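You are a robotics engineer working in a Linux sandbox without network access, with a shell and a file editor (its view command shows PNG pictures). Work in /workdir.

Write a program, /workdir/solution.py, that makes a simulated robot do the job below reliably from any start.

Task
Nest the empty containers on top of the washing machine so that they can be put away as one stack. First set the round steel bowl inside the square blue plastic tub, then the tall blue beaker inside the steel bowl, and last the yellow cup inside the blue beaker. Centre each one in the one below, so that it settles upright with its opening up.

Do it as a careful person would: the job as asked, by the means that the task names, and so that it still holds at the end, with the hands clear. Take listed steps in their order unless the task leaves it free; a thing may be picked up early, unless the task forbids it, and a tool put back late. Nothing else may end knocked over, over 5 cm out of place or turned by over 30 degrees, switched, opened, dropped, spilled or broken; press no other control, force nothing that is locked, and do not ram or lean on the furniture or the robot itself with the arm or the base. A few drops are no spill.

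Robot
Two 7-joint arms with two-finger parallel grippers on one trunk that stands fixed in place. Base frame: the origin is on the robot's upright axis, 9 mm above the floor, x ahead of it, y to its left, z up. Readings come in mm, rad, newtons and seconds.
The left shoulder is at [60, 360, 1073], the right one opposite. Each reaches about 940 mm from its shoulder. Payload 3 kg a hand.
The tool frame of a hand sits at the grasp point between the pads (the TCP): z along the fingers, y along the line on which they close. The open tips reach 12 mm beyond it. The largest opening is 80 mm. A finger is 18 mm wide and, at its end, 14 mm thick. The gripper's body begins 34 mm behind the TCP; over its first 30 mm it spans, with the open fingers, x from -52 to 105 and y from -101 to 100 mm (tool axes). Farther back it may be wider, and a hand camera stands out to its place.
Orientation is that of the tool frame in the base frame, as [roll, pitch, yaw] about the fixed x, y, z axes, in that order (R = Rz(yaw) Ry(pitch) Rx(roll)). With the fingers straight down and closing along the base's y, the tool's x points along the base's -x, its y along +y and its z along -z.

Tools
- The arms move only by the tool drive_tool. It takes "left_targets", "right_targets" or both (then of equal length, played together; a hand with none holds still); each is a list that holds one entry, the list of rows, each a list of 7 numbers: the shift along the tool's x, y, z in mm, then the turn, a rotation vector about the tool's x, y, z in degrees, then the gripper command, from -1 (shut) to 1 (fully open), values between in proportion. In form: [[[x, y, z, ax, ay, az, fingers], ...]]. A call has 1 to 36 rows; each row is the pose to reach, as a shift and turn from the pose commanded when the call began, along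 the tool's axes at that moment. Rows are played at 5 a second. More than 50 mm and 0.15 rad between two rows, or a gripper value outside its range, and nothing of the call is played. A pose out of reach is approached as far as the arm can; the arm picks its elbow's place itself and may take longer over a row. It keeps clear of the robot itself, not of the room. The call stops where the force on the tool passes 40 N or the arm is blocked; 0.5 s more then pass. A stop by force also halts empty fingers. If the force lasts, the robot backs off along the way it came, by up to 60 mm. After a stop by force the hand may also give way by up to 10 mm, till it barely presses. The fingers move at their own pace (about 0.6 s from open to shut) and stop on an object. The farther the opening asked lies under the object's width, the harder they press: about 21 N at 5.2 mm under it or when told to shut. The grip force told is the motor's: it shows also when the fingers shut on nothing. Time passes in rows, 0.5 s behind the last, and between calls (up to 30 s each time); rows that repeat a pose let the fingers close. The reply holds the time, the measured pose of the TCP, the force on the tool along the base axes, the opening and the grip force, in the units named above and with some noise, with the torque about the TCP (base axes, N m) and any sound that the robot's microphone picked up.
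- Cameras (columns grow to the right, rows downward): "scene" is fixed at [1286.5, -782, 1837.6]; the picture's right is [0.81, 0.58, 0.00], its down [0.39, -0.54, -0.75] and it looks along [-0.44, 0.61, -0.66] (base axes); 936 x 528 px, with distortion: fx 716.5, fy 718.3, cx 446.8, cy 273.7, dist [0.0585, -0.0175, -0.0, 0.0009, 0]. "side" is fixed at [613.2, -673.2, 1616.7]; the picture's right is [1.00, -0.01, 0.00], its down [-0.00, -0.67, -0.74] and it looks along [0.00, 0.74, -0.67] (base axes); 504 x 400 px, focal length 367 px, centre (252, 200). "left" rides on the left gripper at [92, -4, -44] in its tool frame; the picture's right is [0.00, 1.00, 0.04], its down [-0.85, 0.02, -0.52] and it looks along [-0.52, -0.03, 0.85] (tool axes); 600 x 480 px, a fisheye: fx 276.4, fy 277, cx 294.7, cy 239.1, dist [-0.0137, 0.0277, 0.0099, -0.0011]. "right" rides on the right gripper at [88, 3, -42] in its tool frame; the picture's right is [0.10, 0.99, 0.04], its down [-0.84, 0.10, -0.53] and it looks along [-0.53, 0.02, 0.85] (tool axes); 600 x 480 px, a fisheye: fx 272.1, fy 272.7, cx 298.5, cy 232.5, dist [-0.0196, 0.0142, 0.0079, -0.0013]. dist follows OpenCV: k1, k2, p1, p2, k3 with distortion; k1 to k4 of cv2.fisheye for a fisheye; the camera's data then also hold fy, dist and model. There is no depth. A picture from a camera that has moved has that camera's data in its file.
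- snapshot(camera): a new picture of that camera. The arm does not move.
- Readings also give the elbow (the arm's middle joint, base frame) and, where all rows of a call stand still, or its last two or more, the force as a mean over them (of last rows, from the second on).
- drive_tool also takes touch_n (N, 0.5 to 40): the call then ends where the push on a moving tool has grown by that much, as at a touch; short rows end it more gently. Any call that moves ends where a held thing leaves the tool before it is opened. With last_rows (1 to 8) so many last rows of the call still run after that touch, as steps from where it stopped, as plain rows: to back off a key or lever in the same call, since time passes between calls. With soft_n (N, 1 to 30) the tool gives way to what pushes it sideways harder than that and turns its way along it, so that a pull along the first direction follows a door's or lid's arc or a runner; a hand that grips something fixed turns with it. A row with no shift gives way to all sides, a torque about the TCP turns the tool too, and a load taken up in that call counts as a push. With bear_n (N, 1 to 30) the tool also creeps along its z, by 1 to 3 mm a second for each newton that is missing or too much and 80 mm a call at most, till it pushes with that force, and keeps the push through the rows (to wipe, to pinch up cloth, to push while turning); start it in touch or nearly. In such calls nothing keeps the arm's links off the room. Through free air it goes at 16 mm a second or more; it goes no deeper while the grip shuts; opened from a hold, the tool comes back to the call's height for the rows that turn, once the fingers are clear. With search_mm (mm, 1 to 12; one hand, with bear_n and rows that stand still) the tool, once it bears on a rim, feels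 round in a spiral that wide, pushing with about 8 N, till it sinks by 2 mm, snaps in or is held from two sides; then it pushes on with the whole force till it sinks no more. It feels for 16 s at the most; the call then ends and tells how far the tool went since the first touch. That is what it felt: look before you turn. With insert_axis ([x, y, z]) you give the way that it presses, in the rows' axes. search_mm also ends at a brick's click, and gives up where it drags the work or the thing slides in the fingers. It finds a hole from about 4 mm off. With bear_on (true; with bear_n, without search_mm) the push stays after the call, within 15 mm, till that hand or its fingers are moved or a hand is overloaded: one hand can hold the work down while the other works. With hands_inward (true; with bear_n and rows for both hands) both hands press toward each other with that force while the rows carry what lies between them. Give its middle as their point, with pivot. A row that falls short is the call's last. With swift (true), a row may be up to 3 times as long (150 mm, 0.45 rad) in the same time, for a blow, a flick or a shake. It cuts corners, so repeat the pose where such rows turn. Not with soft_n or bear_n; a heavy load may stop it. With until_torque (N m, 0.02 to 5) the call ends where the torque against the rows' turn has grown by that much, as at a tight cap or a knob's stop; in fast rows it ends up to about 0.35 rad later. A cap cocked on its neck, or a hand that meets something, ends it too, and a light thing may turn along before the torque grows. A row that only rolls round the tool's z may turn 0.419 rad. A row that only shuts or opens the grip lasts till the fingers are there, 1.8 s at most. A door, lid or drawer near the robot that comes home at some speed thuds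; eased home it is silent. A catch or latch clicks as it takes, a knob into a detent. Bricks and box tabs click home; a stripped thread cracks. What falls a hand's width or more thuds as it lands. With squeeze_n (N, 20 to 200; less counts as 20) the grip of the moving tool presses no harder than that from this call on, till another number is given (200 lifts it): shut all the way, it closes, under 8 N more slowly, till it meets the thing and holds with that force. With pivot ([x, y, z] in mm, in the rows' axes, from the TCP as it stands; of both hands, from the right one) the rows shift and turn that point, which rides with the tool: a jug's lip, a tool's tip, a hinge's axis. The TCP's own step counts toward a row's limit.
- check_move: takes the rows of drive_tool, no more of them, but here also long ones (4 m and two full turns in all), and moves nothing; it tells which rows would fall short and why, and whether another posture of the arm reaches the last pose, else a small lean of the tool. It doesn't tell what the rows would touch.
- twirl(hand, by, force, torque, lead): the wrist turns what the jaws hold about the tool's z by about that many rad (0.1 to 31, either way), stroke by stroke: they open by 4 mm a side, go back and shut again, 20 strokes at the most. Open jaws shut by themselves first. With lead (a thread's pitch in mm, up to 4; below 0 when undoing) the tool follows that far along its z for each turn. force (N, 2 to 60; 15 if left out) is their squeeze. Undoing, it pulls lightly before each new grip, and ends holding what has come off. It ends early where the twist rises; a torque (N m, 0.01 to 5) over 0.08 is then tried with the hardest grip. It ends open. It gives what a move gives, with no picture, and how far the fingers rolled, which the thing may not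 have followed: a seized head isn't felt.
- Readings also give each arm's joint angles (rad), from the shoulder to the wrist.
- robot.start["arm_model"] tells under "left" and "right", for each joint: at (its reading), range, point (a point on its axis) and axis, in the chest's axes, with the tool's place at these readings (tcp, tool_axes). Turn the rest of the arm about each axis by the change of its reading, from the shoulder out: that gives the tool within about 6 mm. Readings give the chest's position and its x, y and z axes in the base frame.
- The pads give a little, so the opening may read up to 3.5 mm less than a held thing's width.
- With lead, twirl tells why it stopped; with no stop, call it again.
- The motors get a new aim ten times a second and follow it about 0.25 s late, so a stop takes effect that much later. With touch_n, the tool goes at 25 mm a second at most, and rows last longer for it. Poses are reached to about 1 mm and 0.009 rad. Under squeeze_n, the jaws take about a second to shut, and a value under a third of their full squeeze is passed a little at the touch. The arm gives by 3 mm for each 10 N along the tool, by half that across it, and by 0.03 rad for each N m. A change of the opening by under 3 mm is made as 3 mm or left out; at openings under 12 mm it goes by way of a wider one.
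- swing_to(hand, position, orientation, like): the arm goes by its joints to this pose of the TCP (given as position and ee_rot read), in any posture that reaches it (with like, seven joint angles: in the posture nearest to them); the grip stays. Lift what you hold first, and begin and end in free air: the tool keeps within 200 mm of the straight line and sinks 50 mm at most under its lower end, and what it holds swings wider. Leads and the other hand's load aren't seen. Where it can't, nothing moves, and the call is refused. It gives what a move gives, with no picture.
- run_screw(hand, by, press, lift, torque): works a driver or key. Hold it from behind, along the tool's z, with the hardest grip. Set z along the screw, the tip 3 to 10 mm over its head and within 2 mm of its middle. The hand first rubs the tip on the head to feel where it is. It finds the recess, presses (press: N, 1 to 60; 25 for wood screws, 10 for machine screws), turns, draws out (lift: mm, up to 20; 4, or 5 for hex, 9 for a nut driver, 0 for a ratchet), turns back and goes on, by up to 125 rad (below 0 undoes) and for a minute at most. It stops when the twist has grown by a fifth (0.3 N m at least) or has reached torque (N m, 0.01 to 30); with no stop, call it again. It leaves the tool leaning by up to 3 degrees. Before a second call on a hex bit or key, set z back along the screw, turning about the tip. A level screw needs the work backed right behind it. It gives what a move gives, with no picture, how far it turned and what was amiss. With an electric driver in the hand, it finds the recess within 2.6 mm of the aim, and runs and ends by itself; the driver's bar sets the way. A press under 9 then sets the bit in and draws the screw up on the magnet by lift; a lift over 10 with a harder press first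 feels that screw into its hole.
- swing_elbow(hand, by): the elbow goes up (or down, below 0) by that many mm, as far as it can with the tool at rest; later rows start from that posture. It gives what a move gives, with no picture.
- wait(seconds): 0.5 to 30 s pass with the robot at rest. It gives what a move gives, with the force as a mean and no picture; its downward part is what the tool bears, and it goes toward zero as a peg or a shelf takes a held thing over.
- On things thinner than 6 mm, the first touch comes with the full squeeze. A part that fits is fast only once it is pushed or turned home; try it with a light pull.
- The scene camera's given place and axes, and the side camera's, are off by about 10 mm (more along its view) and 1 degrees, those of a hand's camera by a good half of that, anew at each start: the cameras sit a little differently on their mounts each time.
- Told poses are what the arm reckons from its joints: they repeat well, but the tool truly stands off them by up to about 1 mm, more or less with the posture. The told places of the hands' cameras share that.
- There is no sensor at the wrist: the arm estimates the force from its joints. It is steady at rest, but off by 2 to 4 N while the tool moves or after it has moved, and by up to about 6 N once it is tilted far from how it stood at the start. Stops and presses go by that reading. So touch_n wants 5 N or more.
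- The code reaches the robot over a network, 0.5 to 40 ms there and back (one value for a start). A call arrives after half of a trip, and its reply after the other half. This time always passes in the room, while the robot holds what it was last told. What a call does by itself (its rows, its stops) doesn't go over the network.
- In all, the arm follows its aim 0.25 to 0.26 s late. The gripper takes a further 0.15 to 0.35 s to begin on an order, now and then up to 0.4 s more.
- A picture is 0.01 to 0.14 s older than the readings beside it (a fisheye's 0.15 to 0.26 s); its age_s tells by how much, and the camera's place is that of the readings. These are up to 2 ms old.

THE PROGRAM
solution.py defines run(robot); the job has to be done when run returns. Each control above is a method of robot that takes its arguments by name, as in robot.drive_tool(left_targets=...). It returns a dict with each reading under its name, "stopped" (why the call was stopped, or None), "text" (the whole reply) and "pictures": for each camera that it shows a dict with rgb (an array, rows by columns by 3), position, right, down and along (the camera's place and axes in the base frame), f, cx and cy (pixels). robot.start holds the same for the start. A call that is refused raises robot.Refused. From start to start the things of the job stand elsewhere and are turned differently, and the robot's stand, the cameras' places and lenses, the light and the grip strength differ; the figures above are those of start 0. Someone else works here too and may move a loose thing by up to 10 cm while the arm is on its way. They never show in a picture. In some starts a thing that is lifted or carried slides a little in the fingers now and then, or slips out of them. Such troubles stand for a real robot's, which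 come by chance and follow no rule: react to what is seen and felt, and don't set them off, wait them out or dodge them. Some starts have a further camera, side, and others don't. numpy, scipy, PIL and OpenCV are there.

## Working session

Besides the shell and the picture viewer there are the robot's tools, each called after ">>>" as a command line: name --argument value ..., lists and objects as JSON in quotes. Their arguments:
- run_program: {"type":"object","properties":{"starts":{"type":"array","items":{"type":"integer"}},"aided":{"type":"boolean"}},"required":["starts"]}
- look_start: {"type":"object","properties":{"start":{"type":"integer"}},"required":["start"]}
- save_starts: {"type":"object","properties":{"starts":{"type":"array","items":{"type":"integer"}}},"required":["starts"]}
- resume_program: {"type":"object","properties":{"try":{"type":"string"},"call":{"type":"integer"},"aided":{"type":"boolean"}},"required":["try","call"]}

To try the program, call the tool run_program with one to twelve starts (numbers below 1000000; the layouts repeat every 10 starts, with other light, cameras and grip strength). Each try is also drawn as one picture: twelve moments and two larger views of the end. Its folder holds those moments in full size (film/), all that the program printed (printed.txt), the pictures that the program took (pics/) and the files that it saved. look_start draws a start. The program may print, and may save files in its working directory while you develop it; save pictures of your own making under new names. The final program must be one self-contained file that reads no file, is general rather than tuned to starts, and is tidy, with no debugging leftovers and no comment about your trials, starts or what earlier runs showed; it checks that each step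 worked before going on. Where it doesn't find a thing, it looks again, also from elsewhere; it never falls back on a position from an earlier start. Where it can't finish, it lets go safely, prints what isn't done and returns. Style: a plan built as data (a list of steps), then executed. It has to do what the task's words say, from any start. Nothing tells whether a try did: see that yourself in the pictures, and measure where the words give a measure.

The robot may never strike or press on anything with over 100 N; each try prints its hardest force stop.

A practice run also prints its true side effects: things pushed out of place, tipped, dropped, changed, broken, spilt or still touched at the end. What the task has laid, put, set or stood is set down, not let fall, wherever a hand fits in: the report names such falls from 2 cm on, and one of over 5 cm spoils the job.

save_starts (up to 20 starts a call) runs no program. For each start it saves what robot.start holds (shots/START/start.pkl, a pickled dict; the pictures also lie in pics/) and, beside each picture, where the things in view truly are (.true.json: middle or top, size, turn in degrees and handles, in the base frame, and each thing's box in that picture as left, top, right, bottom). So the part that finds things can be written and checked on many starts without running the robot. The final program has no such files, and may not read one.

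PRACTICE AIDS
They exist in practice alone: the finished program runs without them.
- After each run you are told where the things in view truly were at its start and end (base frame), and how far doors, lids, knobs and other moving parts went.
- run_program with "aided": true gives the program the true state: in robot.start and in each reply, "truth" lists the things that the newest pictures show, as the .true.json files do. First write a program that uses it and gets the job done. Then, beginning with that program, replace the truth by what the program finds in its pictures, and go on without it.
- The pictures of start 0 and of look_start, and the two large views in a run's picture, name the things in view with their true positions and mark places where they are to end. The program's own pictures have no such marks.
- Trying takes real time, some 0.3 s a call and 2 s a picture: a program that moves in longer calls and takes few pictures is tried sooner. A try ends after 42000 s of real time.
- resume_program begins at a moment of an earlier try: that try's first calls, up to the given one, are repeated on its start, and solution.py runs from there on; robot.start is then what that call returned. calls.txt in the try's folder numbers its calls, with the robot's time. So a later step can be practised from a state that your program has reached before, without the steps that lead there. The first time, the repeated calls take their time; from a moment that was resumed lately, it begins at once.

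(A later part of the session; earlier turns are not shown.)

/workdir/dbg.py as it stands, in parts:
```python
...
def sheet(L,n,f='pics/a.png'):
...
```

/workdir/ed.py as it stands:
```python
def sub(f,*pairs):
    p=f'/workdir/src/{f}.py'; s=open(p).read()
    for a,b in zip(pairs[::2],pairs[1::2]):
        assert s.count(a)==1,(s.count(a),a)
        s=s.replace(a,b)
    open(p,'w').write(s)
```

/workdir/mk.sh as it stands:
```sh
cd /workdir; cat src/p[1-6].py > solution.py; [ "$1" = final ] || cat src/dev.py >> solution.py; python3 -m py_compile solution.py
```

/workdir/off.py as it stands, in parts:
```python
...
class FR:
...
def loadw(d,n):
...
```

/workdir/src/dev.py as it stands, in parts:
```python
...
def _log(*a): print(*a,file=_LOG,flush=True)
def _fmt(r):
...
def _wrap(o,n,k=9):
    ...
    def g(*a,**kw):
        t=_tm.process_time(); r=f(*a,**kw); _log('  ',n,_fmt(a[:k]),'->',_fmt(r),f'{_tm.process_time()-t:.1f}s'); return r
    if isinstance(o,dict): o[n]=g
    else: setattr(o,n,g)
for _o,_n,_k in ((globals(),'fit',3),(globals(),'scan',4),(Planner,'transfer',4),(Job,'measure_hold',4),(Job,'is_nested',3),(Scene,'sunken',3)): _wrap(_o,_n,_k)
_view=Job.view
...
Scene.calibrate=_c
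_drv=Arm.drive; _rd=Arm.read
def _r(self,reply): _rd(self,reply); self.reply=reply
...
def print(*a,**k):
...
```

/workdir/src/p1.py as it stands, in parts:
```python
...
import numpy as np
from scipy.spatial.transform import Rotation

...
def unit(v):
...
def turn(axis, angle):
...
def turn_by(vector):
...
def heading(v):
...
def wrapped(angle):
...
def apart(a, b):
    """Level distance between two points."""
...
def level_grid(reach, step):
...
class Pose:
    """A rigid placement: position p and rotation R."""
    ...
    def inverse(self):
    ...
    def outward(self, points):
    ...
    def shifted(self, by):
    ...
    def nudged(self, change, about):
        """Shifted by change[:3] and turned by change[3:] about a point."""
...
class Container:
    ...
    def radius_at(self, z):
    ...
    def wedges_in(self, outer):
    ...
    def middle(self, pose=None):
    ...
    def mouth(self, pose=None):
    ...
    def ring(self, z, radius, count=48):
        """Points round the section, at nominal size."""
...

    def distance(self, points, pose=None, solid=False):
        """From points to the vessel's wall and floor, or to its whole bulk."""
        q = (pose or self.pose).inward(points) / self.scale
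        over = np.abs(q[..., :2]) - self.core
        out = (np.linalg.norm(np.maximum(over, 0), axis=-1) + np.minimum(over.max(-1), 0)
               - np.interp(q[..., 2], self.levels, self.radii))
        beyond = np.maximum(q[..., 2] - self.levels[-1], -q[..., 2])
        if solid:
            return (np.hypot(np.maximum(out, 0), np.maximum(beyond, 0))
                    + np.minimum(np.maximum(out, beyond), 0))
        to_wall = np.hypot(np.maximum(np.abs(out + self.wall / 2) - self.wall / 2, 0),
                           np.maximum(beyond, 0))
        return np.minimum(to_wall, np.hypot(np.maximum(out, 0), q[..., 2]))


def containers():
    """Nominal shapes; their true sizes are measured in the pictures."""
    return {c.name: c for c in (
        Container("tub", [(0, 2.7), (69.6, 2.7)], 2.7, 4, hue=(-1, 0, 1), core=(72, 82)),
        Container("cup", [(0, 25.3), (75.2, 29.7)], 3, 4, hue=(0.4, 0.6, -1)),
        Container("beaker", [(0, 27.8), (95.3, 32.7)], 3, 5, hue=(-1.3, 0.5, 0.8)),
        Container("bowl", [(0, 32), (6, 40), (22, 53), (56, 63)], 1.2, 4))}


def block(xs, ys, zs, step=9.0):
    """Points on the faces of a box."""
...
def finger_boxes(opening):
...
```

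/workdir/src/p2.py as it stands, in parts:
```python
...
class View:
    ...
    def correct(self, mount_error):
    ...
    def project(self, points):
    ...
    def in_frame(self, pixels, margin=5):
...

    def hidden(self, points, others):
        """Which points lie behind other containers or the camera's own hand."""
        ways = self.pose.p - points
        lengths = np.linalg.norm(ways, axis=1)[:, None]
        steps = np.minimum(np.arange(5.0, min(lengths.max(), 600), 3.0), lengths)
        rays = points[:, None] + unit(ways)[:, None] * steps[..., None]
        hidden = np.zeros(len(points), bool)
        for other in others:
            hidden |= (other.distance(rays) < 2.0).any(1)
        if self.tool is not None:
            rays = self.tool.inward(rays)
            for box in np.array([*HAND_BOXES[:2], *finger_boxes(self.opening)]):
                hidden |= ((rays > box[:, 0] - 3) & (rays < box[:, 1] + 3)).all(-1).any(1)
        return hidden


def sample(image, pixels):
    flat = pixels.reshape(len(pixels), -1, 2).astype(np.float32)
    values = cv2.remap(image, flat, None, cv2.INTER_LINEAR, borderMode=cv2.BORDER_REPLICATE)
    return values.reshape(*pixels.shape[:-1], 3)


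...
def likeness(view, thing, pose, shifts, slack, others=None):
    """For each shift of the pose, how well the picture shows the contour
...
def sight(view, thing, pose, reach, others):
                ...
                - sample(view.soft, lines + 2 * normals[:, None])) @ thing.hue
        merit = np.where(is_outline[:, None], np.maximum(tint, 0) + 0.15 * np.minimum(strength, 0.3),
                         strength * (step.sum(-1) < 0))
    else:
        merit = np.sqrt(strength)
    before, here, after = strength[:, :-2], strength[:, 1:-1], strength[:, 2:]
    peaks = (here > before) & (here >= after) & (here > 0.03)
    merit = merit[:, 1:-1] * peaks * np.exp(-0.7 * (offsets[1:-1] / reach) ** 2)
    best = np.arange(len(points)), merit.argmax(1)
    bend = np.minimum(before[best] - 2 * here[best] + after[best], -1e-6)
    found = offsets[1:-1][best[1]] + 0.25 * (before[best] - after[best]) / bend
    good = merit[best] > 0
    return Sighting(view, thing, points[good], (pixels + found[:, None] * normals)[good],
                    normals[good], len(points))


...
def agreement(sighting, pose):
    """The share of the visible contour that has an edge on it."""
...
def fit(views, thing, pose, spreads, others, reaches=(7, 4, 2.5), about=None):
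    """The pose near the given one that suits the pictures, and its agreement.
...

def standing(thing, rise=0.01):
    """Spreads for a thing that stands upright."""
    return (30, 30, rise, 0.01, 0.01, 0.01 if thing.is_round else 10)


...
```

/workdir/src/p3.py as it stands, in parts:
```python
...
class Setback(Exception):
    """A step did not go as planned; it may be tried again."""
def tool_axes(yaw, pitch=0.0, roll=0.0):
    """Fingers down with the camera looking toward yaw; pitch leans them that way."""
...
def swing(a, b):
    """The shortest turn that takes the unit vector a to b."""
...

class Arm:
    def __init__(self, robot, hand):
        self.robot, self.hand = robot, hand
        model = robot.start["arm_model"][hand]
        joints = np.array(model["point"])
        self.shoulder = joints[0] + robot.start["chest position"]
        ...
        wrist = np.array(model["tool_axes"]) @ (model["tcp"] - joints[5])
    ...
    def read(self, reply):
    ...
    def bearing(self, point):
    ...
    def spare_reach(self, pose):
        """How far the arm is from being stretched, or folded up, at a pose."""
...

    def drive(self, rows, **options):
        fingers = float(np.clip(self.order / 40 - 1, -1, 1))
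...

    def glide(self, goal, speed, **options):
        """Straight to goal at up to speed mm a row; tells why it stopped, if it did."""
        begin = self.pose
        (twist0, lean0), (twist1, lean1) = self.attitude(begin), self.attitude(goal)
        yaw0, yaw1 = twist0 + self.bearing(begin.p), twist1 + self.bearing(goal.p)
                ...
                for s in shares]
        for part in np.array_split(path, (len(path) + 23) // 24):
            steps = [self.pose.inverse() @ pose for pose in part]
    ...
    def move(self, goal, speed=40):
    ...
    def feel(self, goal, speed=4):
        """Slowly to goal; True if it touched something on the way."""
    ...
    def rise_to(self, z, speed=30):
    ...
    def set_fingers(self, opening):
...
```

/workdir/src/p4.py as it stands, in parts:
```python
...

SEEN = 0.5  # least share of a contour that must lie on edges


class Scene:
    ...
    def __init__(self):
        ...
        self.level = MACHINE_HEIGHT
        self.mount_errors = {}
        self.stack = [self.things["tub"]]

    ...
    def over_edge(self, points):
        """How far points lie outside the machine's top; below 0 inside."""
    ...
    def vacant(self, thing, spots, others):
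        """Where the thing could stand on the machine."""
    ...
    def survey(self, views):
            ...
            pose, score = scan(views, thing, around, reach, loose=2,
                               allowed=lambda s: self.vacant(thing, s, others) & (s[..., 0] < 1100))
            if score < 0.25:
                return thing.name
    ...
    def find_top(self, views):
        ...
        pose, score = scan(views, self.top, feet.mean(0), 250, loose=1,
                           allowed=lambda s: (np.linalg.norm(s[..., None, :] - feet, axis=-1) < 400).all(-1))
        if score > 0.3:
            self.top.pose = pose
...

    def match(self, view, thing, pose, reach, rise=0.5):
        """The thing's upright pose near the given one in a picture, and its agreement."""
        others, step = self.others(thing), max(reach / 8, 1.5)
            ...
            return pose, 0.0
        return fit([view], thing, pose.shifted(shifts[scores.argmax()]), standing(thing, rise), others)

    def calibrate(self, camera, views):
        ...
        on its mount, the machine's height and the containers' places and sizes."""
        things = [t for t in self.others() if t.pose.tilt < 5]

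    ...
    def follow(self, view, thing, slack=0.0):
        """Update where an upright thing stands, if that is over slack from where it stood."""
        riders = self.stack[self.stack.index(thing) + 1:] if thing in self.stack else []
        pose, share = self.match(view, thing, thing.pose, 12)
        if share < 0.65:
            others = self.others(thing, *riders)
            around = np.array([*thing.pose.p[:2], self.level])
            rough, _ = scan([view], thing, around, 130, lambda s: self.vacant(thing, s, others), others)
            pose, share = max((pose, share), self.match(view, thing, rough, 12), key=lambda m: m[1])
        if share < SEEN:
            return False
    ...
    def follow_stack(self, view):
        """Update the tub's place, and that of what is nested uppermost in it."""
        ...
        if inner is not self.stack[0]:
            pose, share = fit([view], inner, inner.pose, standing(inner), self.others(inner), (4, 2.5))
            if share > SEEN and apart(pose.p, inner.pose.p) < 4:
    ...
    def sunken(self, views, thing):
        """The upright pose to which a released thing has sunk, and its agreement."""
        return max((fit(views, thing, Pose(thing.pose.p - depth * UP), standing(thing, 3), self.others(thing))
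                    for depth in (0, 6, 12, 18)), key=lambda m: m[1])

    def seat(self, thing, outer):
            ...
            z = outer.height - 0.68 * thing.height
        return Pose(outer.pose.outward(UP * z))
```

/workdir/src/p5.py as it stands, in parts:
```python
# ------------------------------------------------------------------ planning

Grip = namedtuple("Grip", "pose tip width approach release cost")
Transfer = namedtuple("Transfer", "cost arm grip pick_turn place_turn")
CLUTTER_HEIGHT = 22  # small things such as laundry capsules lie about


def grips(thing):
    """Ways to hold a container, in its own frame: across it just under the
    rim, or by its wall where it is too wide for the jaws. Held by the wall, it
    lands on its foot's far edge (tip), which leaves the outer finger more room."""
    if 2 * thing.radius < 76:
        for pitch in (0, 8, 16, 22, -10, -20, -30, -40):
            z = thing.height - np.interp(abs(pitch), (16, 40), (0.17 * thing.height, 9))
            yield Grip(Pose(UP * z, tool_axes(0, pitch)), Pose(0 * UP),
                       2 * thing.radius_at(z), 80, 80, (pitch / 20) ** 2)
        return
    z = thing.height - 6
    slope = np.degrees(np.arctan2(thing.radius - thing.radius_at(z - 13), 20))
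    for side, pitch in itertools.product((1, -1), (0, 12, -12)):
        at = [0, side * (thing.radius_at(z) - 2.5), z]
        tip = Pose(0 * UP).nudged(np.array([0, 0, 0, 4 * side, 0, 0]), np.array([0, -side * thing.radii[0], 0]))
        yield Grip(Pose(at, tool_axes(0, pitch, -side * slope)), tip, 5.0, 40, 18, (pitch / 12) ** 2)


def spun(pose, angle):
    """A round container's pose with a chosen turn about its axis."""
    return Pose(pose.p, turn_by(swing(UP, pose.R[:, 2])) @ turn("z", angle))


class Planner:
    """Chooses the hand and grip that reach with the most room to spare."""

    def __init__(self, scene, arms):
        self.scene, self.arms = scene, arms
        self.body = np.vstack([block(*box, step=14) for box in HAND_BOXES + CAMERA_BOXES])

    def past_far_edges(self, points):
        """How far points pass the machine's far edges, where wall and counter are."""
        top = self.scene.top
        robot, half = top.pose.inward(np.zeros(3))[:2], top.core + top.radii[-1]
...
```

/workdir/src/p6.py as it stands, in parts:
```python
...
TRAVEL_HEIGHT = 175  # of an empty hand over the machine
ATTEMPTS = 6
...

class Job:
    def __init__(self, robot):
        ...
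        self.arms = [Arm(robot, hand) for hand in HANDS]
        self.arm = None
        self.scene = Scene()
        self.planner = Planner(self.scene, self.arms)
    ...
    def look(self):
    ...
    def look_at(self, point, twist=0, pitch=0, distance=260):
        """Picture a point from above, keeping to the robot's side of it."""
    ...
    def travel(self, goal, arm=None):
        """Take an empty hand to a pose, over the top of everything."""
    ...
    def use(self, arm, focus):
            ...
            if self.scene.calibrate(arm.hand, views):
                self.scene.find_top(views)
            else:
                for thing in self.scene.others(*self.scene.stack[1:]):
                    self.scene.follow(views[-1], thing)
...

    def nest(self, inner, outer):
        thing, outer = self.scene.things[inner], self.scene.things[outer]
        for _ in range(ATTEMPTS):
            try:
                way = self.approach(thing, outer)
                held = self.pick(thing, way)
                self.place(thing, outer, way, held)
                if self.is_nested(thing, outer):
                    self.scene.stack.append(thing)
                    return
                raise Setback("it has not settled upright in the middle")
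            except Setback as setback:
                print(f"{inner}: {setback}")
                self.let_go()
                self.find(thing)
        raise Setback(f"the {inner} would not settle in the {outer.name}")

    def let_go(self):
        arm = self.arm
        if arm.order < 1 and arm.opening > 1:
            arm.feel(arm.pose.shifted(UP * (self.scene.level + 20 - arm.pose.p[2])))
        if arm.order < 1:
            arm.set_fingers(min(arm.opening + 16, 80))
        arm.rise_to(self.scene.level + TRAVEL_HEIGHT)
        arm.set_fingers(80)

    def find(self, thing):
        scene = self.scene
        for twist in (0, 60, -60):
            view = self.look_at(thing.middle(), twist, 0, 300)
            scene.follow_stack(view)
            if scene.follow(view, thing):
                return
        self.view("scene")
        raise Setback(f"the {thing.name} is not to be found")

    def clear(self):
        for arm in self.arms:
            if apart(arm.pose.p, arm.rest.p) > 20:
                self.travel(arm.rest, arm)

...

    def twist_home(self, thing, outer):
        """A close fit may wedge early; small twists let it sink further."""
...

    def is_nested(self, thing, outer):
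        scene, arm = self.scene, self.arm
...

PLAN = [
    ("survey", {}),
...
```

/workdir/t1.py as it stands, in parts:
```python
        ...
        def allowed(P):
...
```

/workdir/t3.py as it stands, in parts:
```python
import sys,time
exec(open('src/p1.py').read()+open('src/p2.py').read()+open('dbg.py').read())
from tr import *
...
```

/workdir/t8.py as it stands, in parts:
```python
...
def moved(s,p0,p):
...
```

```bash
cd /workdir && export OMP_NUM_THREADS=1 OPENBLAS_NUM_THREADS=1 && rm -rf src_v2 && cp -r src src_v2 && python3 - <<'E'
from ed import sub
sub('p1','from scipy.spatial.transform','from scipy.spatial import cKDTree\nfrom scipy.spatial.transform',
'''    def distance(self, points, pose=None, solid=False):
        """From points to the vessel's wall and floor, or to its whole bulk."""
        q = (pose or self.pose).inward(points) / self.scale''','''    def surface(self):
        """Points all over the outside, at true size."""
        return self.scale * np.vstack([self.ring(z, np.interp(z, self.levels, self.radii), 24)
                                       for z in np.linspace(0, self.levels[-1], 9)])

    def resting(self, tilt, yaw=0):
        """Its pose with the lowest point at height 0 and the middle over the origin."""
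        R = turn("z", yaw) @ turn("y", tilt)
        return Pose([*(-R[:2, 2] * self.height / 2), -(self.surface() @ R[2]).min()], R)

    def distance(self, points, solid=False):
        """From points to the vessel's wall and floor, or to its whole bulk."""
        q = self.pose.inward(points) / self.scale''',
'''def containers():''','''class Clutter:
    """Small things that lie about, such as laundry capsules."""
    height = 22

    def __init__(self, points=()):
        self.tree = cKDTree(np.vstack([np.zeros((1, 3)), *points]))

    def distance(self, points):
        return self.tree.query(points)[0] - self.height / 2


def containers():''')
s=open('src/p2.py').read()
s=s[:s.index('def standing(')]+'''def sliding(thing, pose, rise=0.01):
    """Spreads for a thing that may slide and turn on a level surface."""
    return (30, 30, rise, 0.01, 0.01, 0.01 if thing.is_round and pose.tilt < 10 else 10)


def scan(views, thing, around, reach, allowed, attitudes=None, others=None, loose=0):
    """For each attitude (upright, if none are given) the pose at the height of
    around, and within reach of it, that looks most like the thing; as pairs of
    pose and score, best first. The views may disagree by loose grid steps."""
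    step, side = (8.0, 17) if attitudes else (6.0, 15) if thing.is_round else (10.0, 9)
    patch, patches = level_grid(step * (side // 2) + 1, step), level_grid(reach + 44, step * side)
    count = int(round(np.sqrt(len(patches))))
    yaws = [0] if thing.is_round else np.arange(0, 180, np.degrees(2.4 * step / thing.radius))

    def as_map(values):
        values = np.reshape(values, (count, count, side, side, -1))
        return values.transpose(0, 2, 1, 3, 4).reshape(count * side, count * side, -1)

    spots = around + patches[:, None] + patch
    wanted, found = allowed(spots), []
    for attitude in attitudes or [thing.resting(0, yaw) for yaw in yaws]:
        total = 0
        for view in views:
            scores = np.zeros(wanted.shape)
            for row, at, use in zip(scores, around + patches, wanted):
                if use.any():
                    row[use] = likeness(view, thing, attitude.shifted(at), patch[use], step, others)
            scores = as_map(scores)[..., 0]
            eased = cv2.dilate(scores, np.ones((2 * loose + 1,) * 2, np.uint8))
            total = total + np.maximum(0.8 * eased + 0.2 * scores, 0.15)
        total = total / len(views) * as_map(wanted)[..., 0]
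        index = np.unravel_index(total.argmax(), total.shape)
        found.append((attitude.shifted(as_map(spots)[index]), total[index]))
    return sorted(found, key=merit, reverse=True)
'''
s=s.replace('merit = ','worth = ').replace('merit[','worth[').replace('merit.arg','worth.arg').replace('''def sample(''','''def merit(match):
    """The score of a pair of pose and score."""
    return match[1]


def sample(''')
open('src/p2.py','w').write(s)

sub('p3','''    def drive(self''','''    def joints_at(self, pose):
        """Where the back of the hand, the wrist and the raised elbow would be."""
        axis = pose.R[:, 2]
        back = wrist = pose.p - self.hand_length * axis
        for _ in range(2):
            way = wrist - self.shoulder
            rise = np.sqrt(max(self.span ** 2 - way @ way, 0)) / 2
            elbow = self.shoulder + 0.44 * way + rise * square_to(way, UP)
            wrist = back + self.wrist_offset * square_to(axis, elbow - back)
        return back, wrist, elbow

    def path(self, begin, goal, speed):
        """Tool poses on a straight way, with the wrist turning within its range."""
        (twist0, lean0), (twist1, lean1) = self.attitude(begin), self.attitude(goal)
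        yaw0, yaw1 = twist0 + self.bearing(begin.p), twist1 + self.bearing(goal.p)
        angle = abs(yaw1 - yaw0) + np.linalg.norm(lean1 - lean0)
        count = int(1.3 * max(np.linalg.norm(goal.p - begin.p) / speed, angle / 7)) + 1
        even = np.arange(1, count + 1) / count
        return [Pose(begin.p + s * (goal.p - begin.p),
                     turn_by(lean0 + s * (lean1 - lean0)) @ tool_axes(yaw0 + s * (yaw1 - yaw0)))
                for s in even - 0.3 * np.sin(2 * np.pi * even) / (2 * np.pi)]

    def drive(self''','''class Arm:''','''def square_to(axis, v):
    """The direction at right angles to axis that is nearest to v."""
    return unit(v - axis * (axis @ v) / (axis @ axis))


class Arm:''')
s=open('src/p3.py').read()
a=s.index('        begin = self.pose\n'); b=s.index('        for part in np.array_split')
s=s[:a]+'        path = [*self.path(self.pose, goal, speed), goal, goal]\n'+s[b:]
open('src/p3.py','w').write(s)

sub('p4','''& (s[..., 0] < 1100))
''','''& (s[..., 0] < 1100))[0]
''','''< 400).all(-1))
''','''< 400).all(-1))[0]
''','standing(thing, rise)','sliding(thing, pose, rise)','standing(inner)','sliding(inner, inner.pose)',
'''lambda s: self.vacant(thing, s, others), others)
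''','''lambda s: self.vacant(thing, s, others),
                            others=others)[0]
''','if share < 0.65:','if share < 0.65 and thing.pose.tilt < UPRIGHT:','t.pose.tilt < 5]','t.pose.tilt < UPRIGHT]',
'''must lie on edges
''','''must lie on edges
UPRIGHT = 6  # greatest tilt that counts as upright
''','''        self.mount_errors = {}
''','''        self.clutter = Clutter()
        self.mount_errors = {}
''','''    def match(self''','''    def find_clutter(self, views):
        """Spots on the machine that are coloured in every picture that shows them."""
        spots = self.top.pose.outward(level_grid(280, 7) + UP * Clutter.height / 2)
        plain = np.zeros(len(spots), bool)
        for view in views:
            pixels = view.project(spots)
            shown, tint = view.in_frame(pixels), np.diff(sample(view.soft, pixels))
            if shown.any():
                plain |= shown & (np.linalg.norm(tint - np.median(tint[shown], axis=0), axis=1) < 0.2)
        spots = spots[~plain & (self.over_edge(spots) < -10)]
        seen = [view.in_frame(view.project(spots)) & ~view.hidden(spots, self.others(), 6) for view in views]
        self.clutter = Clutter(spots[np.sum(seen, axis=0) > 1])

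    def match(self''',"The thing's upright pose near","The thing's pose near",
'''        return max((fit(views, thing, Pose(thing.pose.p - depth * UP), standing(thing, 3), self.others(thing))
                    for depth in (0, 6, 12, 18)), key=lambda m: m[1])
''','''        poses = [Pose(thing.pose.p - depth * UP) for depth in (0, 6, 12, 18)]
        return max((fit(views, thing, p, sliding(thing, p, 3), self.others(thing)) for p in poses), key=merit)

    def search(self, views, thing):
        """A thing's pose, however it lies on the machine or the stack, and its agreement."""
        others, tub = self.others(thing), self.stack[0]
        flat = [thing.resting(0), thing.resting(180)] + [thing.resting(88, a) for a in range(0, 360, 20)]
        askew = [thing.resting(0)] + [thing.resting(t, a) for t in range(24, 130, 24) for a in range(0, 360, 30)]
        places = [(self.top.pose.p, 370, lambda s: self.vacant(thing, s, others), flat)]
        places += [(tub.pose.p + z * UP, 110, lambda s: tub.distance(s, solid=True) < 30, askew)
                   for z in (8, 24, 42, 60)]

        def refined(rough):
            pose, share = fit(views, thing, rough, (15,) * 6, others, (10, 7, 4, 2.5))
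            looks = max(likeness(v, thing, pose, np.zeros((1, 3)), 3, others)[0] for v in views)
            return pose, share * np.clip(looks / 0.3, 0, 1)

        best = thing.pose, 0.0
        for place in places:
            best = max([best] + [refined(p) for p, _ in scan(views, thing, *place)[:5]], key=merit)
            if merit(best) > 0.7:
                break
        return best
''','key=lambda m: m[1])\n        if share < SEEN','key=merit)\n        if share < SEEN',
'where an upright thing stands, if that is over slack from where it stood','where a thing is, if that is over slack from where it was')
sub('p2','def hidden(self, points, others):','def hidden(self, points, others, margin=2.0):','< 2.0).any(1)','< margin).any(1)','lengths.max()','lengths.max(initial=9)')

open('src/p5.py','w').write('''# ------------------------------------------------------------------ planning

Grip = namedtuple("Grip", "pose tip width approach release cost")
Transfer = namedtuple("Transfer", "cost arm grip pick_turn goal")
CARRY_HEIGHT = Clutter.height + 4  # a load goes low, so that a fall does little harm


def grips(thing):
    """Ways to hold a container, in its own frame: across it just under the
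    rim, or by its wall where it is too wide for the jaws. Held by the wall, it
    lands on its foot's far edge (tip), which leaves the outer finger more room."""
    if 2 * thing.radius < 76:
        for pitch in (0, 8, 16, 22, 33, 42, -10, -20, -30, -42, -55, -65, -74):
            depth, lean = np.interp(abs(pitch), (16, 40), (0.17 * thing.height, 12)), np.radians(abs(pitch))
            off_palm = max(depth * np.cos(lean) + thing.radius * np.sin(lean) - 29.5, 0)
            pose = Pose(UP * (thing.height - depth), tool_axes(0, pitch)) @ Pose(-off_palm * UP)
            yield Grip(pose, Pose(0 * UP), 2 * thing.radius_at(thing.height - depth), 80, 80,
                       min((pitch / 20) ** 2, 4 + abs(pitch) / 20))
        return
    z = thing.height - 6
    slope = np.degrees(np.arctan2(thing.radius - thing.radius_at(z - 13), 20))
    for side, pitch in itertools.product((1, -1), (0, 12, -12)):
        at = [0, side * (thing.radius_at(z) - 2.5), z]
        tip = Pose(0 * UP).nudged(np.array([0, 0, 0, 4 * side, 0, 0]), np.array([0, -side * thing.radii[0], 0]))
        yield Grip(Pose(at, tool_axes(0, pitch, -side * slope)), tip, 5.0, 40, 18, (pitch / 12) ** 2)


def spun(pose, angle):
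    """A round container's pose with a chosen turn about its axis."""
    return Pose(pose.p, turn_by(swing(UP, pose.R[:, 2])) @ turn("z", angle))


def lack(value, wanted, measure):
    """A cost that grows as value falls below what is wanted."""
    return (np.maximum(wanted - value, 0) / measure) ** 2


def finger_points(opening):
    return np.vstack([block(*box) for box in finger_boxes(opening)])


class Planner:
    """Chooses the hands, grips and ways that have the most room to spare."""

    def __init__(self, scene, arms):
        self.scene, self.arms = scene, arms
        self.body = np.vstack([block(*box, step=14) for box in HAND_BOXES + CAMERA_BOXES])

    def past_far_edges(self, points):
        """How far points pass the machine's far edges, where wall and counter are."""
        top = self.scene.top
        robot, half = top.pose.inward(np.zeros(3))[:2], top.core + top.radii[-1]
        q = top.pose.inward(points)[:, :2]
        return (np.where(np.abs(robot) > half, -np.sign(robot) * q, np.abs(q)) - half).max()

    def cost(self, arm, tool, fingers, obstacles):
        """How awkward a tool pose is; infinite if out of reach or in collision."""
        spare = min(arm.spare_reach(tool), arm.spare_reach(tool.shifted(110 * UP)))
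        if spare < 6 or tool.R[2, 2] > -0.25:
            return np.inf
        back, wrist, elbow = arm.joints_at(tool)
        forearm, axis = unit(wrist - elbow), tool.R[:, 2]
        down = square_to(forearm, -UP)
        bend = axis @ down + 0.8 * abs(axis @ np.cross(forearm, down))
        twist, _ = arm.attitude(tool)
        twists = twist, twist + wrapped(heading((wrist - back) @ tool.R) - twist)
        twist_left = min(min(twists) - arm.twist_range[0], arm.twist_range[1] - max(twists))
        if bend < 0.2 or twist_left < 18:
            return np.inf
        level, body = self.scene.level, tool.outward(self.body)
        past = self.past_far_edges(body)
        low = np.vstack([body[body[:, 2] < level + 150], tool.outward(fingers)])
        links = np.array([back - 30 * axis, wrist, wrist - 70 * forearm])
        room = min([min(o.distance(low).min(), o.distance(links).min() - 70) for o in obstacles]
                   + [low[:, 2].min() - level, links[:, 2].min() - 70 - level])
        if past > 50 or room < 3:
            return np.inf
        return (lack(spare, 50, 18) + lack(twist_left, 45, 20) + 0.5 * (twist / 90) ** 2
                + lack(bend, 0.45, 0.15) + lack(-past, 10, 22) + lack(room, 20, 6))

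    def best_turn(self, arm, thing, pose, grip, placing):
        """The cost of a grip and its best turn about the thing's axis."""
        hold = grip.tip @ grip.pose if placing else grip.pose
        fingers = finger_points(grip.release if placing else grip.approach)
        obstacles = [*self.scene.others(thing), self.scene.clutter]

        def cost(angle):
            tool = spun(pose, angle) @ hold
            slant = abs(tool.R[2, 1])
            play = grip.approach * np.sqrt(max(1 - slant ** 2, 0)) - 40 * slant - grip.width
            return self.cost(arm, tool, fingers, obstacles) + lack(play, 16, 4) if play > 7 else np.inf, angle

        least, angle = min(map(cost, range(0, 360, 8)))
        return min(map(cost, range(angle - 6, angle + 7, 2))) if least < np.inf else (least, angle)

    def transfer(self, thing, goals, favoured):
        """The best way to take the thing to one of the goals (pose and cost), or None."""
        ways = []
        for arm, grip in itertools.product(self.arms, grips(thing)):
            pick, pick_turn = self.best_turn(arm, thing, thing.pose, grip, False)
            for goal, cost in goals if pick < np.inf else ():
                cost += grip.cost + pick + self.best_turn(arm, thing, goal, grip, True)[0]
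                ways.append(Transfer(cost + 2 * (arm is not favoured), arm, grip, pick_turn, goal))
        return min((w for w in ways if w.cost < np.inf), key=lambda w: w.cost, default=None)

    def safe_spots(self, thing):
        """Free places for the thing (pose and cost): far from the machine's edges
        and the clutter, near the tub, and with nothing in the way there."""
        scene, others = self.scene, self.scene.others(thing)
        here = np.array([*thing.middle()[:2], scene.level])
        spots = np.vstack([here, scene.top.pose.outward(level_grid(240, 12))])

        def gap(points, things):
            return np.min([o.distance(points + 50 * UP, solid=True) for o in things], axis=0) - thing.radius

        clutter = scene.clutter.distance(spots + 10 * UP) - thing.radii[0]
        blocked = gap(np.linspace(here, spots, 25)[2:], others).min(0) < 10
        costs = (lack(-scene.over_edge(spots), 250, 45) + (gap(spots, scene.stack) / 60) ** 2
                 + lack(clutter, 90, 45) + np.linalg.norm(spots - here, axis=1) / 150 + 12 * blocked)
        costs[(gap(spots, others) < 18) | (clutter < 10)] = np.inf
        chosen = []
        while len(chosen) < 20 and costs.min() < np.inf:
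            spot = spots[costs.argmin()]
            chosen.append((Pose(spot), costs.min()))
            costs[np.linalg.norm(spots - spot, axis=1) < 20 + 3 * len(chosen)] = np.inf
        return chosen

    def stopover(self, arm, thing, grip):
        """The thing's pose at the best safe spot that this grip reaches, or None."""
        options = []
        for spot, cost in self.safe_spots(thing):
            effort, angle = self.best_turn(arm, thing, spot, grip, True)
            if effort < np.inf:
                options.append((spun(spot, angle), -cost - 0.4 * effort))
        return max(options, key=merit)[0] if options else None

    def route(self, arm, thing, held, tool):
        """The lowest pair of poses, over the hand and over tool, between which
        the hand and its load pass everything."""
        scene, load = self.scene, held.outward(thing.surface())
        points = np.vstack([load, finger_points(arm.opening), self.body])
        for z in scene.level + np.arange(CARRY_HEIGHT, 200, 4):
            ends = [t.shifted(UP * (z - t.outward(load)[:, 2].min())) for t in (arm.pose, tool)]
            swept = np.vstack([pose.outward(points) for pose in (ends[0], *arm.path(*ends, 20))])
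            swept = swept[swept[:, 2] < z + 130]
            if swept[:, 2].min() > scene.level + Clutter.height and all(
                    o.distance(swept, solid=True).min() > 9 for o in scene.others(thing)):
                break
        return ends


''')
s=open('src/p6.py').read()
s=s.replace('''                self.scene.find_top(views)
''','''                self.scene.find_top(views)
                self.scene.find_clutter(views)
''').replace('''        self.arm = None
''','''        self.arm = None  # the working arm
        self.load = None  # what it holds
''').replace('''class Job:''','''Load = namedtuple("Load", "thing grip held")  # held: the thing's pose in the tool's frame


class Job:''').replace('300))\n\n\nLoad','300))\nLoad')
s=s[:s.index('    def nest(self')]+'''    def nest(self, inner, outer):
        scene = self.scene
        thing, outer = scene.things[inner], scene.things[outer]
        for _ in range(ATTEMPTS):
            try:
                way = self.approach(thing, outer)
                self.pick(thing, way)
                if outer.distance(way.goal.p, solid=True) < 0:
                    self.insert(outer)
                else:
                    self.set_down(way.goal)
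                self.inspect(thing)
            except Setback as setback:
                print(f"{inner}: {setback}")
                self.let_go()
                self.search(thing)
            if len(scene.stack) > 1 and not scene.is_nested(outer, scene.stack[-2]):
                self.nest(scene.stack.pop().name, scene.stack[-1].name)
                self.search(thing)
            if scene.is_nested(thing, outer):
                scene.stack.append(thing)
                return
        raise Setback(f"the {inner} would not settle in the {outer.name}")

    def clear(self):
        for arm in self.arms:
            if apart(arm.pose.p, arm.rest.p) > 20:
                self.travel(arm.rest, arm)

    # finding a thing again

    def inspect(self, thing):
        """See from two sides how a thing that was just let go has settled."""
        twist, _ = self.arm.attitude(self.arm.pose)
        views = [self.look(), self.look_at(thing.mouth(), twist - np.copysign(70, twist), 0, 170)]
        pose, share = self.scene.sunken(views, thing)
        thing.pose = pose
        if share < 0.6 or not self.scene.follow_stack(views[-1]):
            self.search(thing)

    def search(self, thing):
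        """Look all over the machine for a thing, and check on the others."""
        scene = self.scene
        last = np.array([*thing.middle()[:2], scene.level])
        for focus, pitch in (((2 * last + scene.top.pose.p) / 3, -12), (scene.top.pose.p, 0), (last, -20)):
            inward = np.sign(self.arm.shoulder[1])
            views = [self.look_at(focus, twist * inward, pitch, 320) for twist in (70, 0, -90)]
            scene.follow_stack(views[-1])
            pose, share = scene.search(views, thing)
            if share > SEEN:
                thing.pose = Pose(thing.middle(pose) - UP * thing.height / 2) if pose.tilt < UPRIGHT else pose
                scene.find_clutter(views)
                return
        raise Setback(f"the {thing.name} is not on the machine any more")

    # handling

    def choose_way(self, thing, outer):
        """Straight into outer if the thing stands upright, else to a free spot first."""
        direct = thing.pose.tilt < 25 and self.planner.transfer(thing, [(self.scene.seat(thing, outer), 0)], self.arm)
        way = direct or self.planner.transfer(thing, self.planner.safe_spots(thing), self.arm)
        if not way:
            raise Setback("no hand reaches it")
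        return way

    def approach(self, thing, outer):
        """Bring a hand down over the thing, following it if it is moved."""
        for _ in range(8):
            way = self.choose_way(thing, outer)
            if way.arm is not self.arm:
                self.use(way.arm, (thing.middle() + 2 * outer.middle()) / 3)
                continue
            if abs(self.arm.order - way.grip.approach) > 1:
                self.arm.set_fingers(way.grip.approach)
            for height in (70, 35):
                expected = thing.middle()
                self.travel((spun(thing.pose, way.pick_turn) @ way.grip.pose).shifted(height * UP))
                if not self.scene.follow(self.look(), thing):
                    raise Setback("it is not where it was")
                if apart(thing.middle(), expected) > 4:
                    break
            else:
                return way
        raise Setback("it does not stay in its place")

    def pick(self, thing, way):
        arm, expected = self.arm, thing.pose
        tool = spun(expected, way.pick_turn) @ way.grip.pose
        if arm.feel(tool, 5) and arm.feel(tool) and arm.pose.p[2] > tool.p[2] + 3:
            raise Setback("the fingers met something on the way down")
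        pose, share = self.scene.match(self.look(), thing, expected, 4)
        if share < 0.35 or apart(thing.middle(pose), thing.middle()) > 6:
            raise Setback("it is not between the fingers")
        arm.set_fingers(0)
        self.load = Load(thing, way.grip, arm.pose.inverse() @ pose)
        self.check_grip()

    def is_holding(self):
        return self.load and max(self.load.grip.width - 8, 0.4) < self.arm.opening < self.load.grip.width + 8

    def check_grip(self):
        if not self.is_holding():
            raise Setback("it is not in the fingers")

    def check_load(self):
        """See how the load sits in the fingers now; returns the picture."""
        self.check_grip()
        (thing, _, held), tool, view = self.load, self.arm.pose, self.look()
        pose, share = fit([view], thing, tool @ held, (3, 3, 5, 5, 5, 5), [], (14, 8, 5, 3), tool.p)
        thing.pose = pose if share > 0.4 else tool @ held
        self.load = self.load._replace(held=tool.inverse() @ thing.pose)
        return view

    def tool_for(self, goal):
        """The tool pose that holds the load at goal, but for a turn about its axis."""
        _, grip, held = self.load
        planned = goal @ grip.pose @ held
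        return Pose(goal.p, turn_by(swing(planned.R[:, 2], goal.R[:, 2])) @ planned.R) @ held.inverse()

    def carry(self, goal):
        """Take the load over goal by the lowest free way; returns a picture from there."""
        for pose in self.planner.route(self.arm, self.load.thing, self.load.held, self.tool_for(goal)):
            self.arm.move(pose, 20)
        return self.check_load()

    def landing(self, seat):
        """The load's pose as it lands on seat, turned to suit the hand."""
        thing, grip, _ = self.load
        cost, angle = self.planner.best_turn(self.arm, thing, seat, grip, True)
        if cost == np.inf:
            raise Setback("its place is out of reach now")
        return spun(seat, angle) @ grip.tip

    def lower(self, goal, entry):
        """Lower the load to goal, by feel for the last entry mm, and open the fingers."""
        arm, tool, (thing, grip, held) = self.arm, self.tool_for(goal), self.load
        arm.move(tool.shifted(UP * (entry + 8)), 10)
        if not arm.feel(tool.shifted(8 * UP), 5):
            arm.feel(tool.shifted(-15 * UP), 2)
        thing.pose, self.load = arm.pose @ held, None
        arm.set_fingers(grip.release)

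    def withdraw(self):
        self.arm.move(self.arm.pose @ Pose(-25 * UP), 10)
        self.arm.rise_to(self.arm.pose.p[2] + 60)

    def set_down(self, spot):
        goal = self.landing(spot)
        self.carry(goal)
        self.lower(goal, Clutter.height - 4)
        self.withdraw()

    def insert(self, outer):
        """Carry the load away from the machine's edges, then up and into outer."""
        scene, (thing, grip, _) = self.scene, self.load
        if scene.stack[0].distance(thing.pose.p, solid=True) > 5:
            stopover = self.planner.stopover(self.arm, thing, grip)
            if stopover:
                scene.follow(self.carry(stopover), scene.stack[0], slack=10)
        for _ in range(4):
            goal = self.landing(scene.seat(thing, outer))
            expected = outer.pose.p
            if not scene.follow_stack(self.carry(goal)):
                raise Setback(f"the {outer.name} is not where it was")
            if apart(outer.pose.p, expected) < 8:
                break
        goal = goal.shifted(outer.pose.p - expected)
        self.lower(goal, outer.mouth()[2] - goal.p[2])
        if thing.wedges_in(outer):
            self.twist_home(thing, outer)
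        self.withdraw()

'''+s[s.index('    def twist_home('):s.index('    def is_nested(')]+'''    def let_go(self):
        """Set down whatever is still held, and lift the hand clear."""
        arm = self.arm
        if self.load:
            arm.set_fingers(0)
            thing, grip, held = self.load
            thing.pose = arm.pose @ held
            if self.is_holding():
                self.check_load()
                self.set_down(Pose(self.planner.stopover(arm, thing, grip).p))
            self.load = None
        arm.rise_to(self.scene.level + TRAVEL_HEIGHT)
        arm.set_fingers(80)


'''+s[s.index('PLAN = ['):]
open('src/p6.py','w').write(s)
sub('p4','''        return Pose(outer.pose.outward(UP * z))
''','''        return Pose(outer.pose.outward(UP * z))

    def is_nested(self, thing, outer):
        seat = self.seat(thing, outer)
        return thing.pose.tilt < UPRIGHT and apart(thing.pose.p, seat.p) < 9 and thing.pose.p[2] < seat.p[2] + 8
''')
sub('dev',"(Job,'measure_hold',4),(Job,'is_nested',3),","(Scene,'search',3),(Scene,'is_nested',3),(Planner,'stopover',0),(Planner,'route',0),","(Planner,'transfer',4)","(Planner,'transfer',2)",
"_log('  ',n,_fmt(a[:k]),'->',_fmt(r),","_log('  ',n,_fmt(a[:k]),'->',_fmt(r[0] if n=='scan' else r),",
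"_drv=Arm.drive","""_cl=Job.check_load
def _cl2(self):
    a=self.load.held; v=_cl(self); b=self.load.held; _log('HOLD',self.load.thing.name,f'v{v.n}',b.p-a.p,swing(a.R[:,2],b.R[:,2])); return v
Job.check_load=_cl2
_drv=Arm.drive""")
E
sh mk.sh
cat > t7.py <<'E'
exec(open('off.py').read())
import time
L=[]
for d in ['009_start1','009_start2','009_start3','009_start4','009_start5','010_start16','009_start7','010_start18','010_start9','010_start20']:
    s=int(d[9:]); ns=eval([l for l in open(f'runs/{d}/log.txt') if l.startswith('CAL')][0].split('True ')[1].split(']')[0]+']')
    v,sc=loadw(d,ns[-1]+1); vs=[loadw(d,n)[0] for n in ns]
    m=np.array(eval('['+[l for l in open(f'runs/{d}/log.txt') if l.startswith('CAL')][0].split('[')[2].split(']')[0]+']'))
    for w in vs: w.correct(m)
    j=Job(FR(s)); j.scene=j.planner.scene=sc; t0=time.time(); sc.find_clutter(vs)
    im=np.full((360,360,3),255,'u1'); px=lambda p:tuple(np.int32(180+.55*sc.top.pose.inward(np.array(p))[:2]*[1,-1]).tolist())
    for t in [sc.top,*sc.others()]: cv2.polylines(im,[np.array([px(p) for p in t.pose.outward(t.ring(0,t.radii[-1]))])],True,(0,0,0))
    for p in sc.clutter.tree.data: cv2.circle(im,px(p),3,(0,160,0),-1)
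    cv2.line(im,(180,180),px(np.zeros(3)),(220,220,220)); arm=None; out=''
    for a,b,c in (('bowl','tub',(120,120,120)),('beaker','bowl',(0,0,255)),('cup','beaker',(220,170,0))):
        t,o=sc.things[a],sc.things[b]; w=j.planner.transfer(t,[(sc.seat(t,o),0)],arm); arm=w.arm
        so=j.planner.stopover(arm,t,w.grip); arm.pose=spun(t.pose,w.pick_turn)@w.grip.pose
        r=j.planner.route(arm,t,w.grip.pose.inverse(),so@w.grip.pose)
        out+=f' {a} {w.cost:.1f} {arm.hand} p{np.degrees(np.arcsin(w.grip.pose.R[0,2])):.0f} h{r[0].p[2]-arm.pose.p[2]:.0f} e{-sc.over_edge(so.p):.0f}'
        cv2.line(im,px(t.pose.p),px(so.p),c); cv2.circle(im,px(so.p),int(.55*t.radius),c); t.pose=sc.seat(t,o); sc.stack.append(t)
    print(s,out,round(time.time()-t0,1)); L.append(im)
sheet(L,5)
E
python3 t7.py
```

```text
1  bowl 11.3 left p0 h58 e127 beaker 0.5 left p0 h26 e236 cup 4.2 left p0 h30 e164 4.5
2  bowl 8.3 right p0 h26 e176 beaker 3.2 left p16 h26 e212 cup 5.1 left p16 h26 e80 3.3
3  bowl 8.3 right p0 h26 e140 beaker 2.9 left p8 h26 e211 cup 4.2 left p0 h30 e223 4.0
4  bowl 7.3 left p0 h26 e139 beaker 0.3 left p0 h26 e199 cup 4.1 left p0 h26 e187 5.1
5  bowl 9.1 left p0 h26 e187 beaker 2.2 left p22 h26 e211 cup 6.4 left p22 h26 e211 4.4
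16  bowl 8.3 right p0 h26 e140 beaker 2.3 left p0 h26 e199 cup 4.2 left p0 h26 e151 4.3
7  bowl 9.0 left p0 h26 e199 beaker 0.4 left p0 h26 e163 cup 4.3 left p0 h26 e115 5.0
18  bowl 8.0 right p0 h26 e199 beaker 2.3 left p0 h26 e212 cup 4.2 left p0 h30 e152 5.3
9  bowl 7.7 right p0 h34 e223 beaker 2.4 left p0 h26 e199 cup 4.2 left p0 h26 e223 4.3
20  bowl 8.1 right p0 h26 e140 beaker 3.4 left p16 h26 e200 cup 5.2 left p16 h26 e200 3.9
```

View /workdir/pics/a.png

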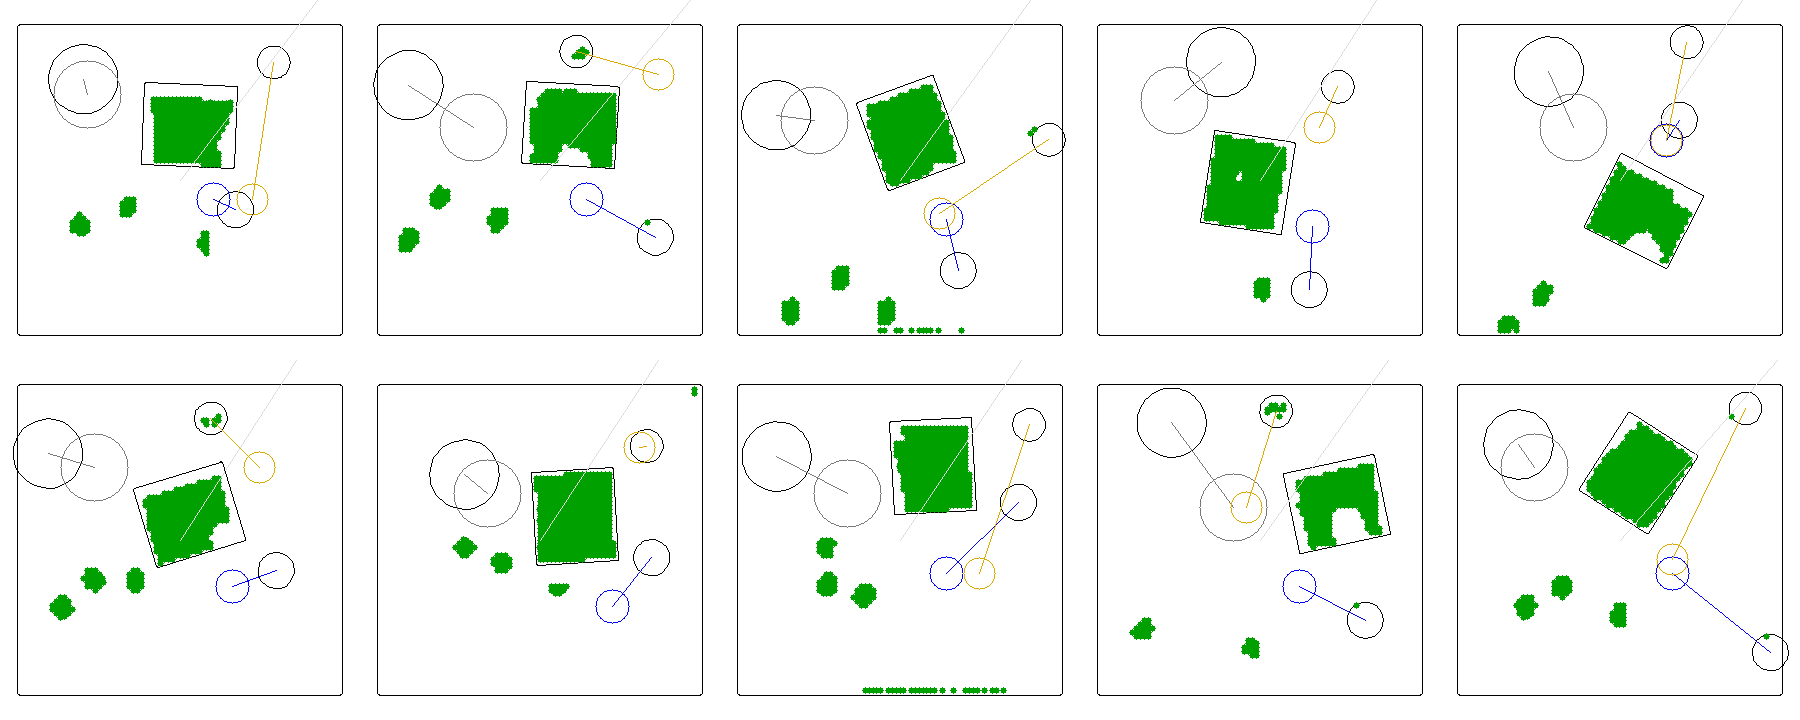

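```bash
cd /workdir && export OMP_NUM_THREADS=1 OPENBLAS_NUM_THREADS=1 && python3 - <<'E'
from ed import sub
s=open('src/p4.py').read()
a=s.index('        plain = np.zeros'); b=s.index('    def match(self')
s=s[:a]+'''        spots = spots[(self.over_edge(spots) < -25) & (gap(spots, self.others()) > 8)]
        shown, coloured = np.zeros((2, len(views), len(spots)), bool)
        for i, view in enumerate(views):
            pixels = view.project(spots)
            shown[i], tint = view.in_frame(pixels), np.diff(sample(view.soft, pixels))
            if shown[i].any():
                coloured[i] = shown[i] & (np.linalg.norm(tint - np.median(tint[shown[i]], axis=0), axis=1) > 0.2)
        likely = coloured.sum(0) > 1
        shown = shown[:, likely] & ~np.array([view.hidden(spots[likely], self.others(), 5) for view in views])
        self.clutter = Clutter(spots[likely][(coloured[:, likely] >= shown).all(0) & (shown.sum(0) > 1)])

'''+s[b:]
open('src/p4.py','w').write(s)
sub('p1','''def containers():''','''def gap(points, things):
    """From points to the bulk of the nearest of these containers."""
    return np.min([thing.distance(points, solid=True) for thing in things], axis=0)


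def containers():''')
s=open('src/p5.py').read()
a=s.index('    def safe_spots('); b=s.index('    def route(self')
s=s[:a]+'''    def safe_spots(self, thing):
        """Free places for the thing (pose and cost): far from the machine's
        edges and from the clutter, and near the tub."""
        scene = self.scene
        spots = scene.top.pose.outward(level_grid(240, 12))
        clutter = scene.clutter.distance(spots + 10 * UP) - thing.radii[0]
        costs = (lack(-scene.over_edge(spots), 260, 35) + lack(clutter, 90, 40)
                 + ((gap(spots, scene.stack) - thing.radius) / 70) ** 2
                 + np.linalg.norm(spots - thing.middle(), axis=1) / 250)
        costs[(gap(spots + 50 * UP, scene.others(thing)) < thing.radius + 18) | (clutter < 10)] = np.inf
        chosen = []
        while len(chosen) < 20 and costs.min() < np.inf:
            spot = spots[costs.argmin()]
            chosen.append((Pose(spot), costs.min()))
            costs[np.linalg.norm(spots - spot, axis=1) < 20 + 3 * len(chosen)] = np.inf
        return chosen

    def stopovers(self, arm, thing, grip):
        """The thing's poses on a way round the others to a safe spot that this grip reaches."""
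        options = []
        for spot, cost in self.safe_spots(thing):
            effort, angle = self.best_turn(arm, thing, spot, grip, True)
            if effort < np.inf:
                options.append((spun(spot, angle), -cost - 0.4 * effort))
        if not options:
            return []
        goal, _ = max(options, key=merit)
        here = np.array([*thing.middle()[:2], goal.p[2]])
        corners = np.vstack([goal.p, self.scene.top.pose.outward(level_grid(260, 20))])
        legs = np.linspace(corners, np.array([here, goal.p])[:, None], 25)[:-2]
        free = gap(legs + 50 * UP, self.scene.others(thing)).min((0, 1)) > thing.radius + 14
        length = np.linalg.norm(corners - here, axis=1) + np.linalg.norm(corners - goal.p, axis=1)
        corner = Pose(corners[np.where(free, length, np.inf).argmin()], goal.R)
        if free[0]:
            return [goal]
        return [corner, goal] if free.any() and arm.spare_reach(corner @ grip.pose) > 10 else []

'''+s[b:]
open('src/p5.py','w').write(s)
sub('p6','''            stopover = self.planner.stopover(self.arm, thing, grip)
            if stopover:
''','''            for stopover in self.planner.stopovers(self.arm, thing, grip):
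''','''                self.set_down(Pose(self.planner.stopover(arm, thing, grip).p))
''','''                self.set_down(Pose(self.planner.stopovers(arm, thing, grip)[-1].p))
''')
sub('dev',"'stopover'","'stopovers'")
open('src/drop.py','w').write('''
# ---- dev only: test of the recovery, the program itself lets the load fall
ATTEMPTS=14
_DROPS=DROPLIST
_carry=Job.carry
def _c2(self,goal):
    t=self.load.thing; todo=_DROPS.get(t.name)
    if todo and self.scene.stack[0].distance(goal.p,solid=True)<0:
        up,along=todo.pop(0); a,b=self.planner.route(self.arm,t,self.load.held,self.tool_for(goal)); arm=self.arm
        arm.move(Pose(arm.pose.p+(a.p-arm.pose.p)*up,a.R),20)
        if along: P=arm.path(a,b,5); arm.move(P[int(along*(len(P)-1))],20)
        print('DROP',t.name,(arm.pose@self.load.held).p-UP*self.scene.level)
        arm.set_fingers(min(arm.opening+20,80)); arm.rise_to(arm.pose.p[2]+30); raise Setback('test drop')
    return _carry(self,goal)
Job.carry=_c2
_se=Job.search
def _s2(self,thing):
    _se(self,thing); print('FOUND',thing.name,thing.middle()-UP*self.scene.level,round(thing.pose.tilt),round(heading(thing.pose.R[:,2])),'tubgap',round(float(self.scene.stack[0].distance(thing.middle(),solid=True))))
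Job.search=_s2
''')
open('mkd.sh','w').write('cd /workdir; sh mk.sh; sed "s/DROPLIST/$1/" src/drop.py >> solution.py; python3 -m py_compile solution.py\n')
E
sed -i 's/so=j.planner.stopover(arm,t,w.grip);/sos=j.planner.stopovers(arm,t,w.grip); so=sos[0];/; s/e{-sc.over_edge(so.p):.0f}/n{len(sos)} e{-sc.over_edge(sos[-1].p):.0f}/' t7.py; python3 t7.py; sh mkd.sh "{'beaker':[(1,0),(1,0)],'cup':[(.7,0),(1,0)]}"
```

```text
Traceback (most recent call last):
  File "/workdir/t7.py", line 16, in <module>
    sos=j.planner.stopovers(arm,t,w.grip); so=sos[0]; arm.pose=spun(t.pose,w.pick_turn)@w.grip.pose
                                              ~~~^^^
IndexError: list index out of range
```

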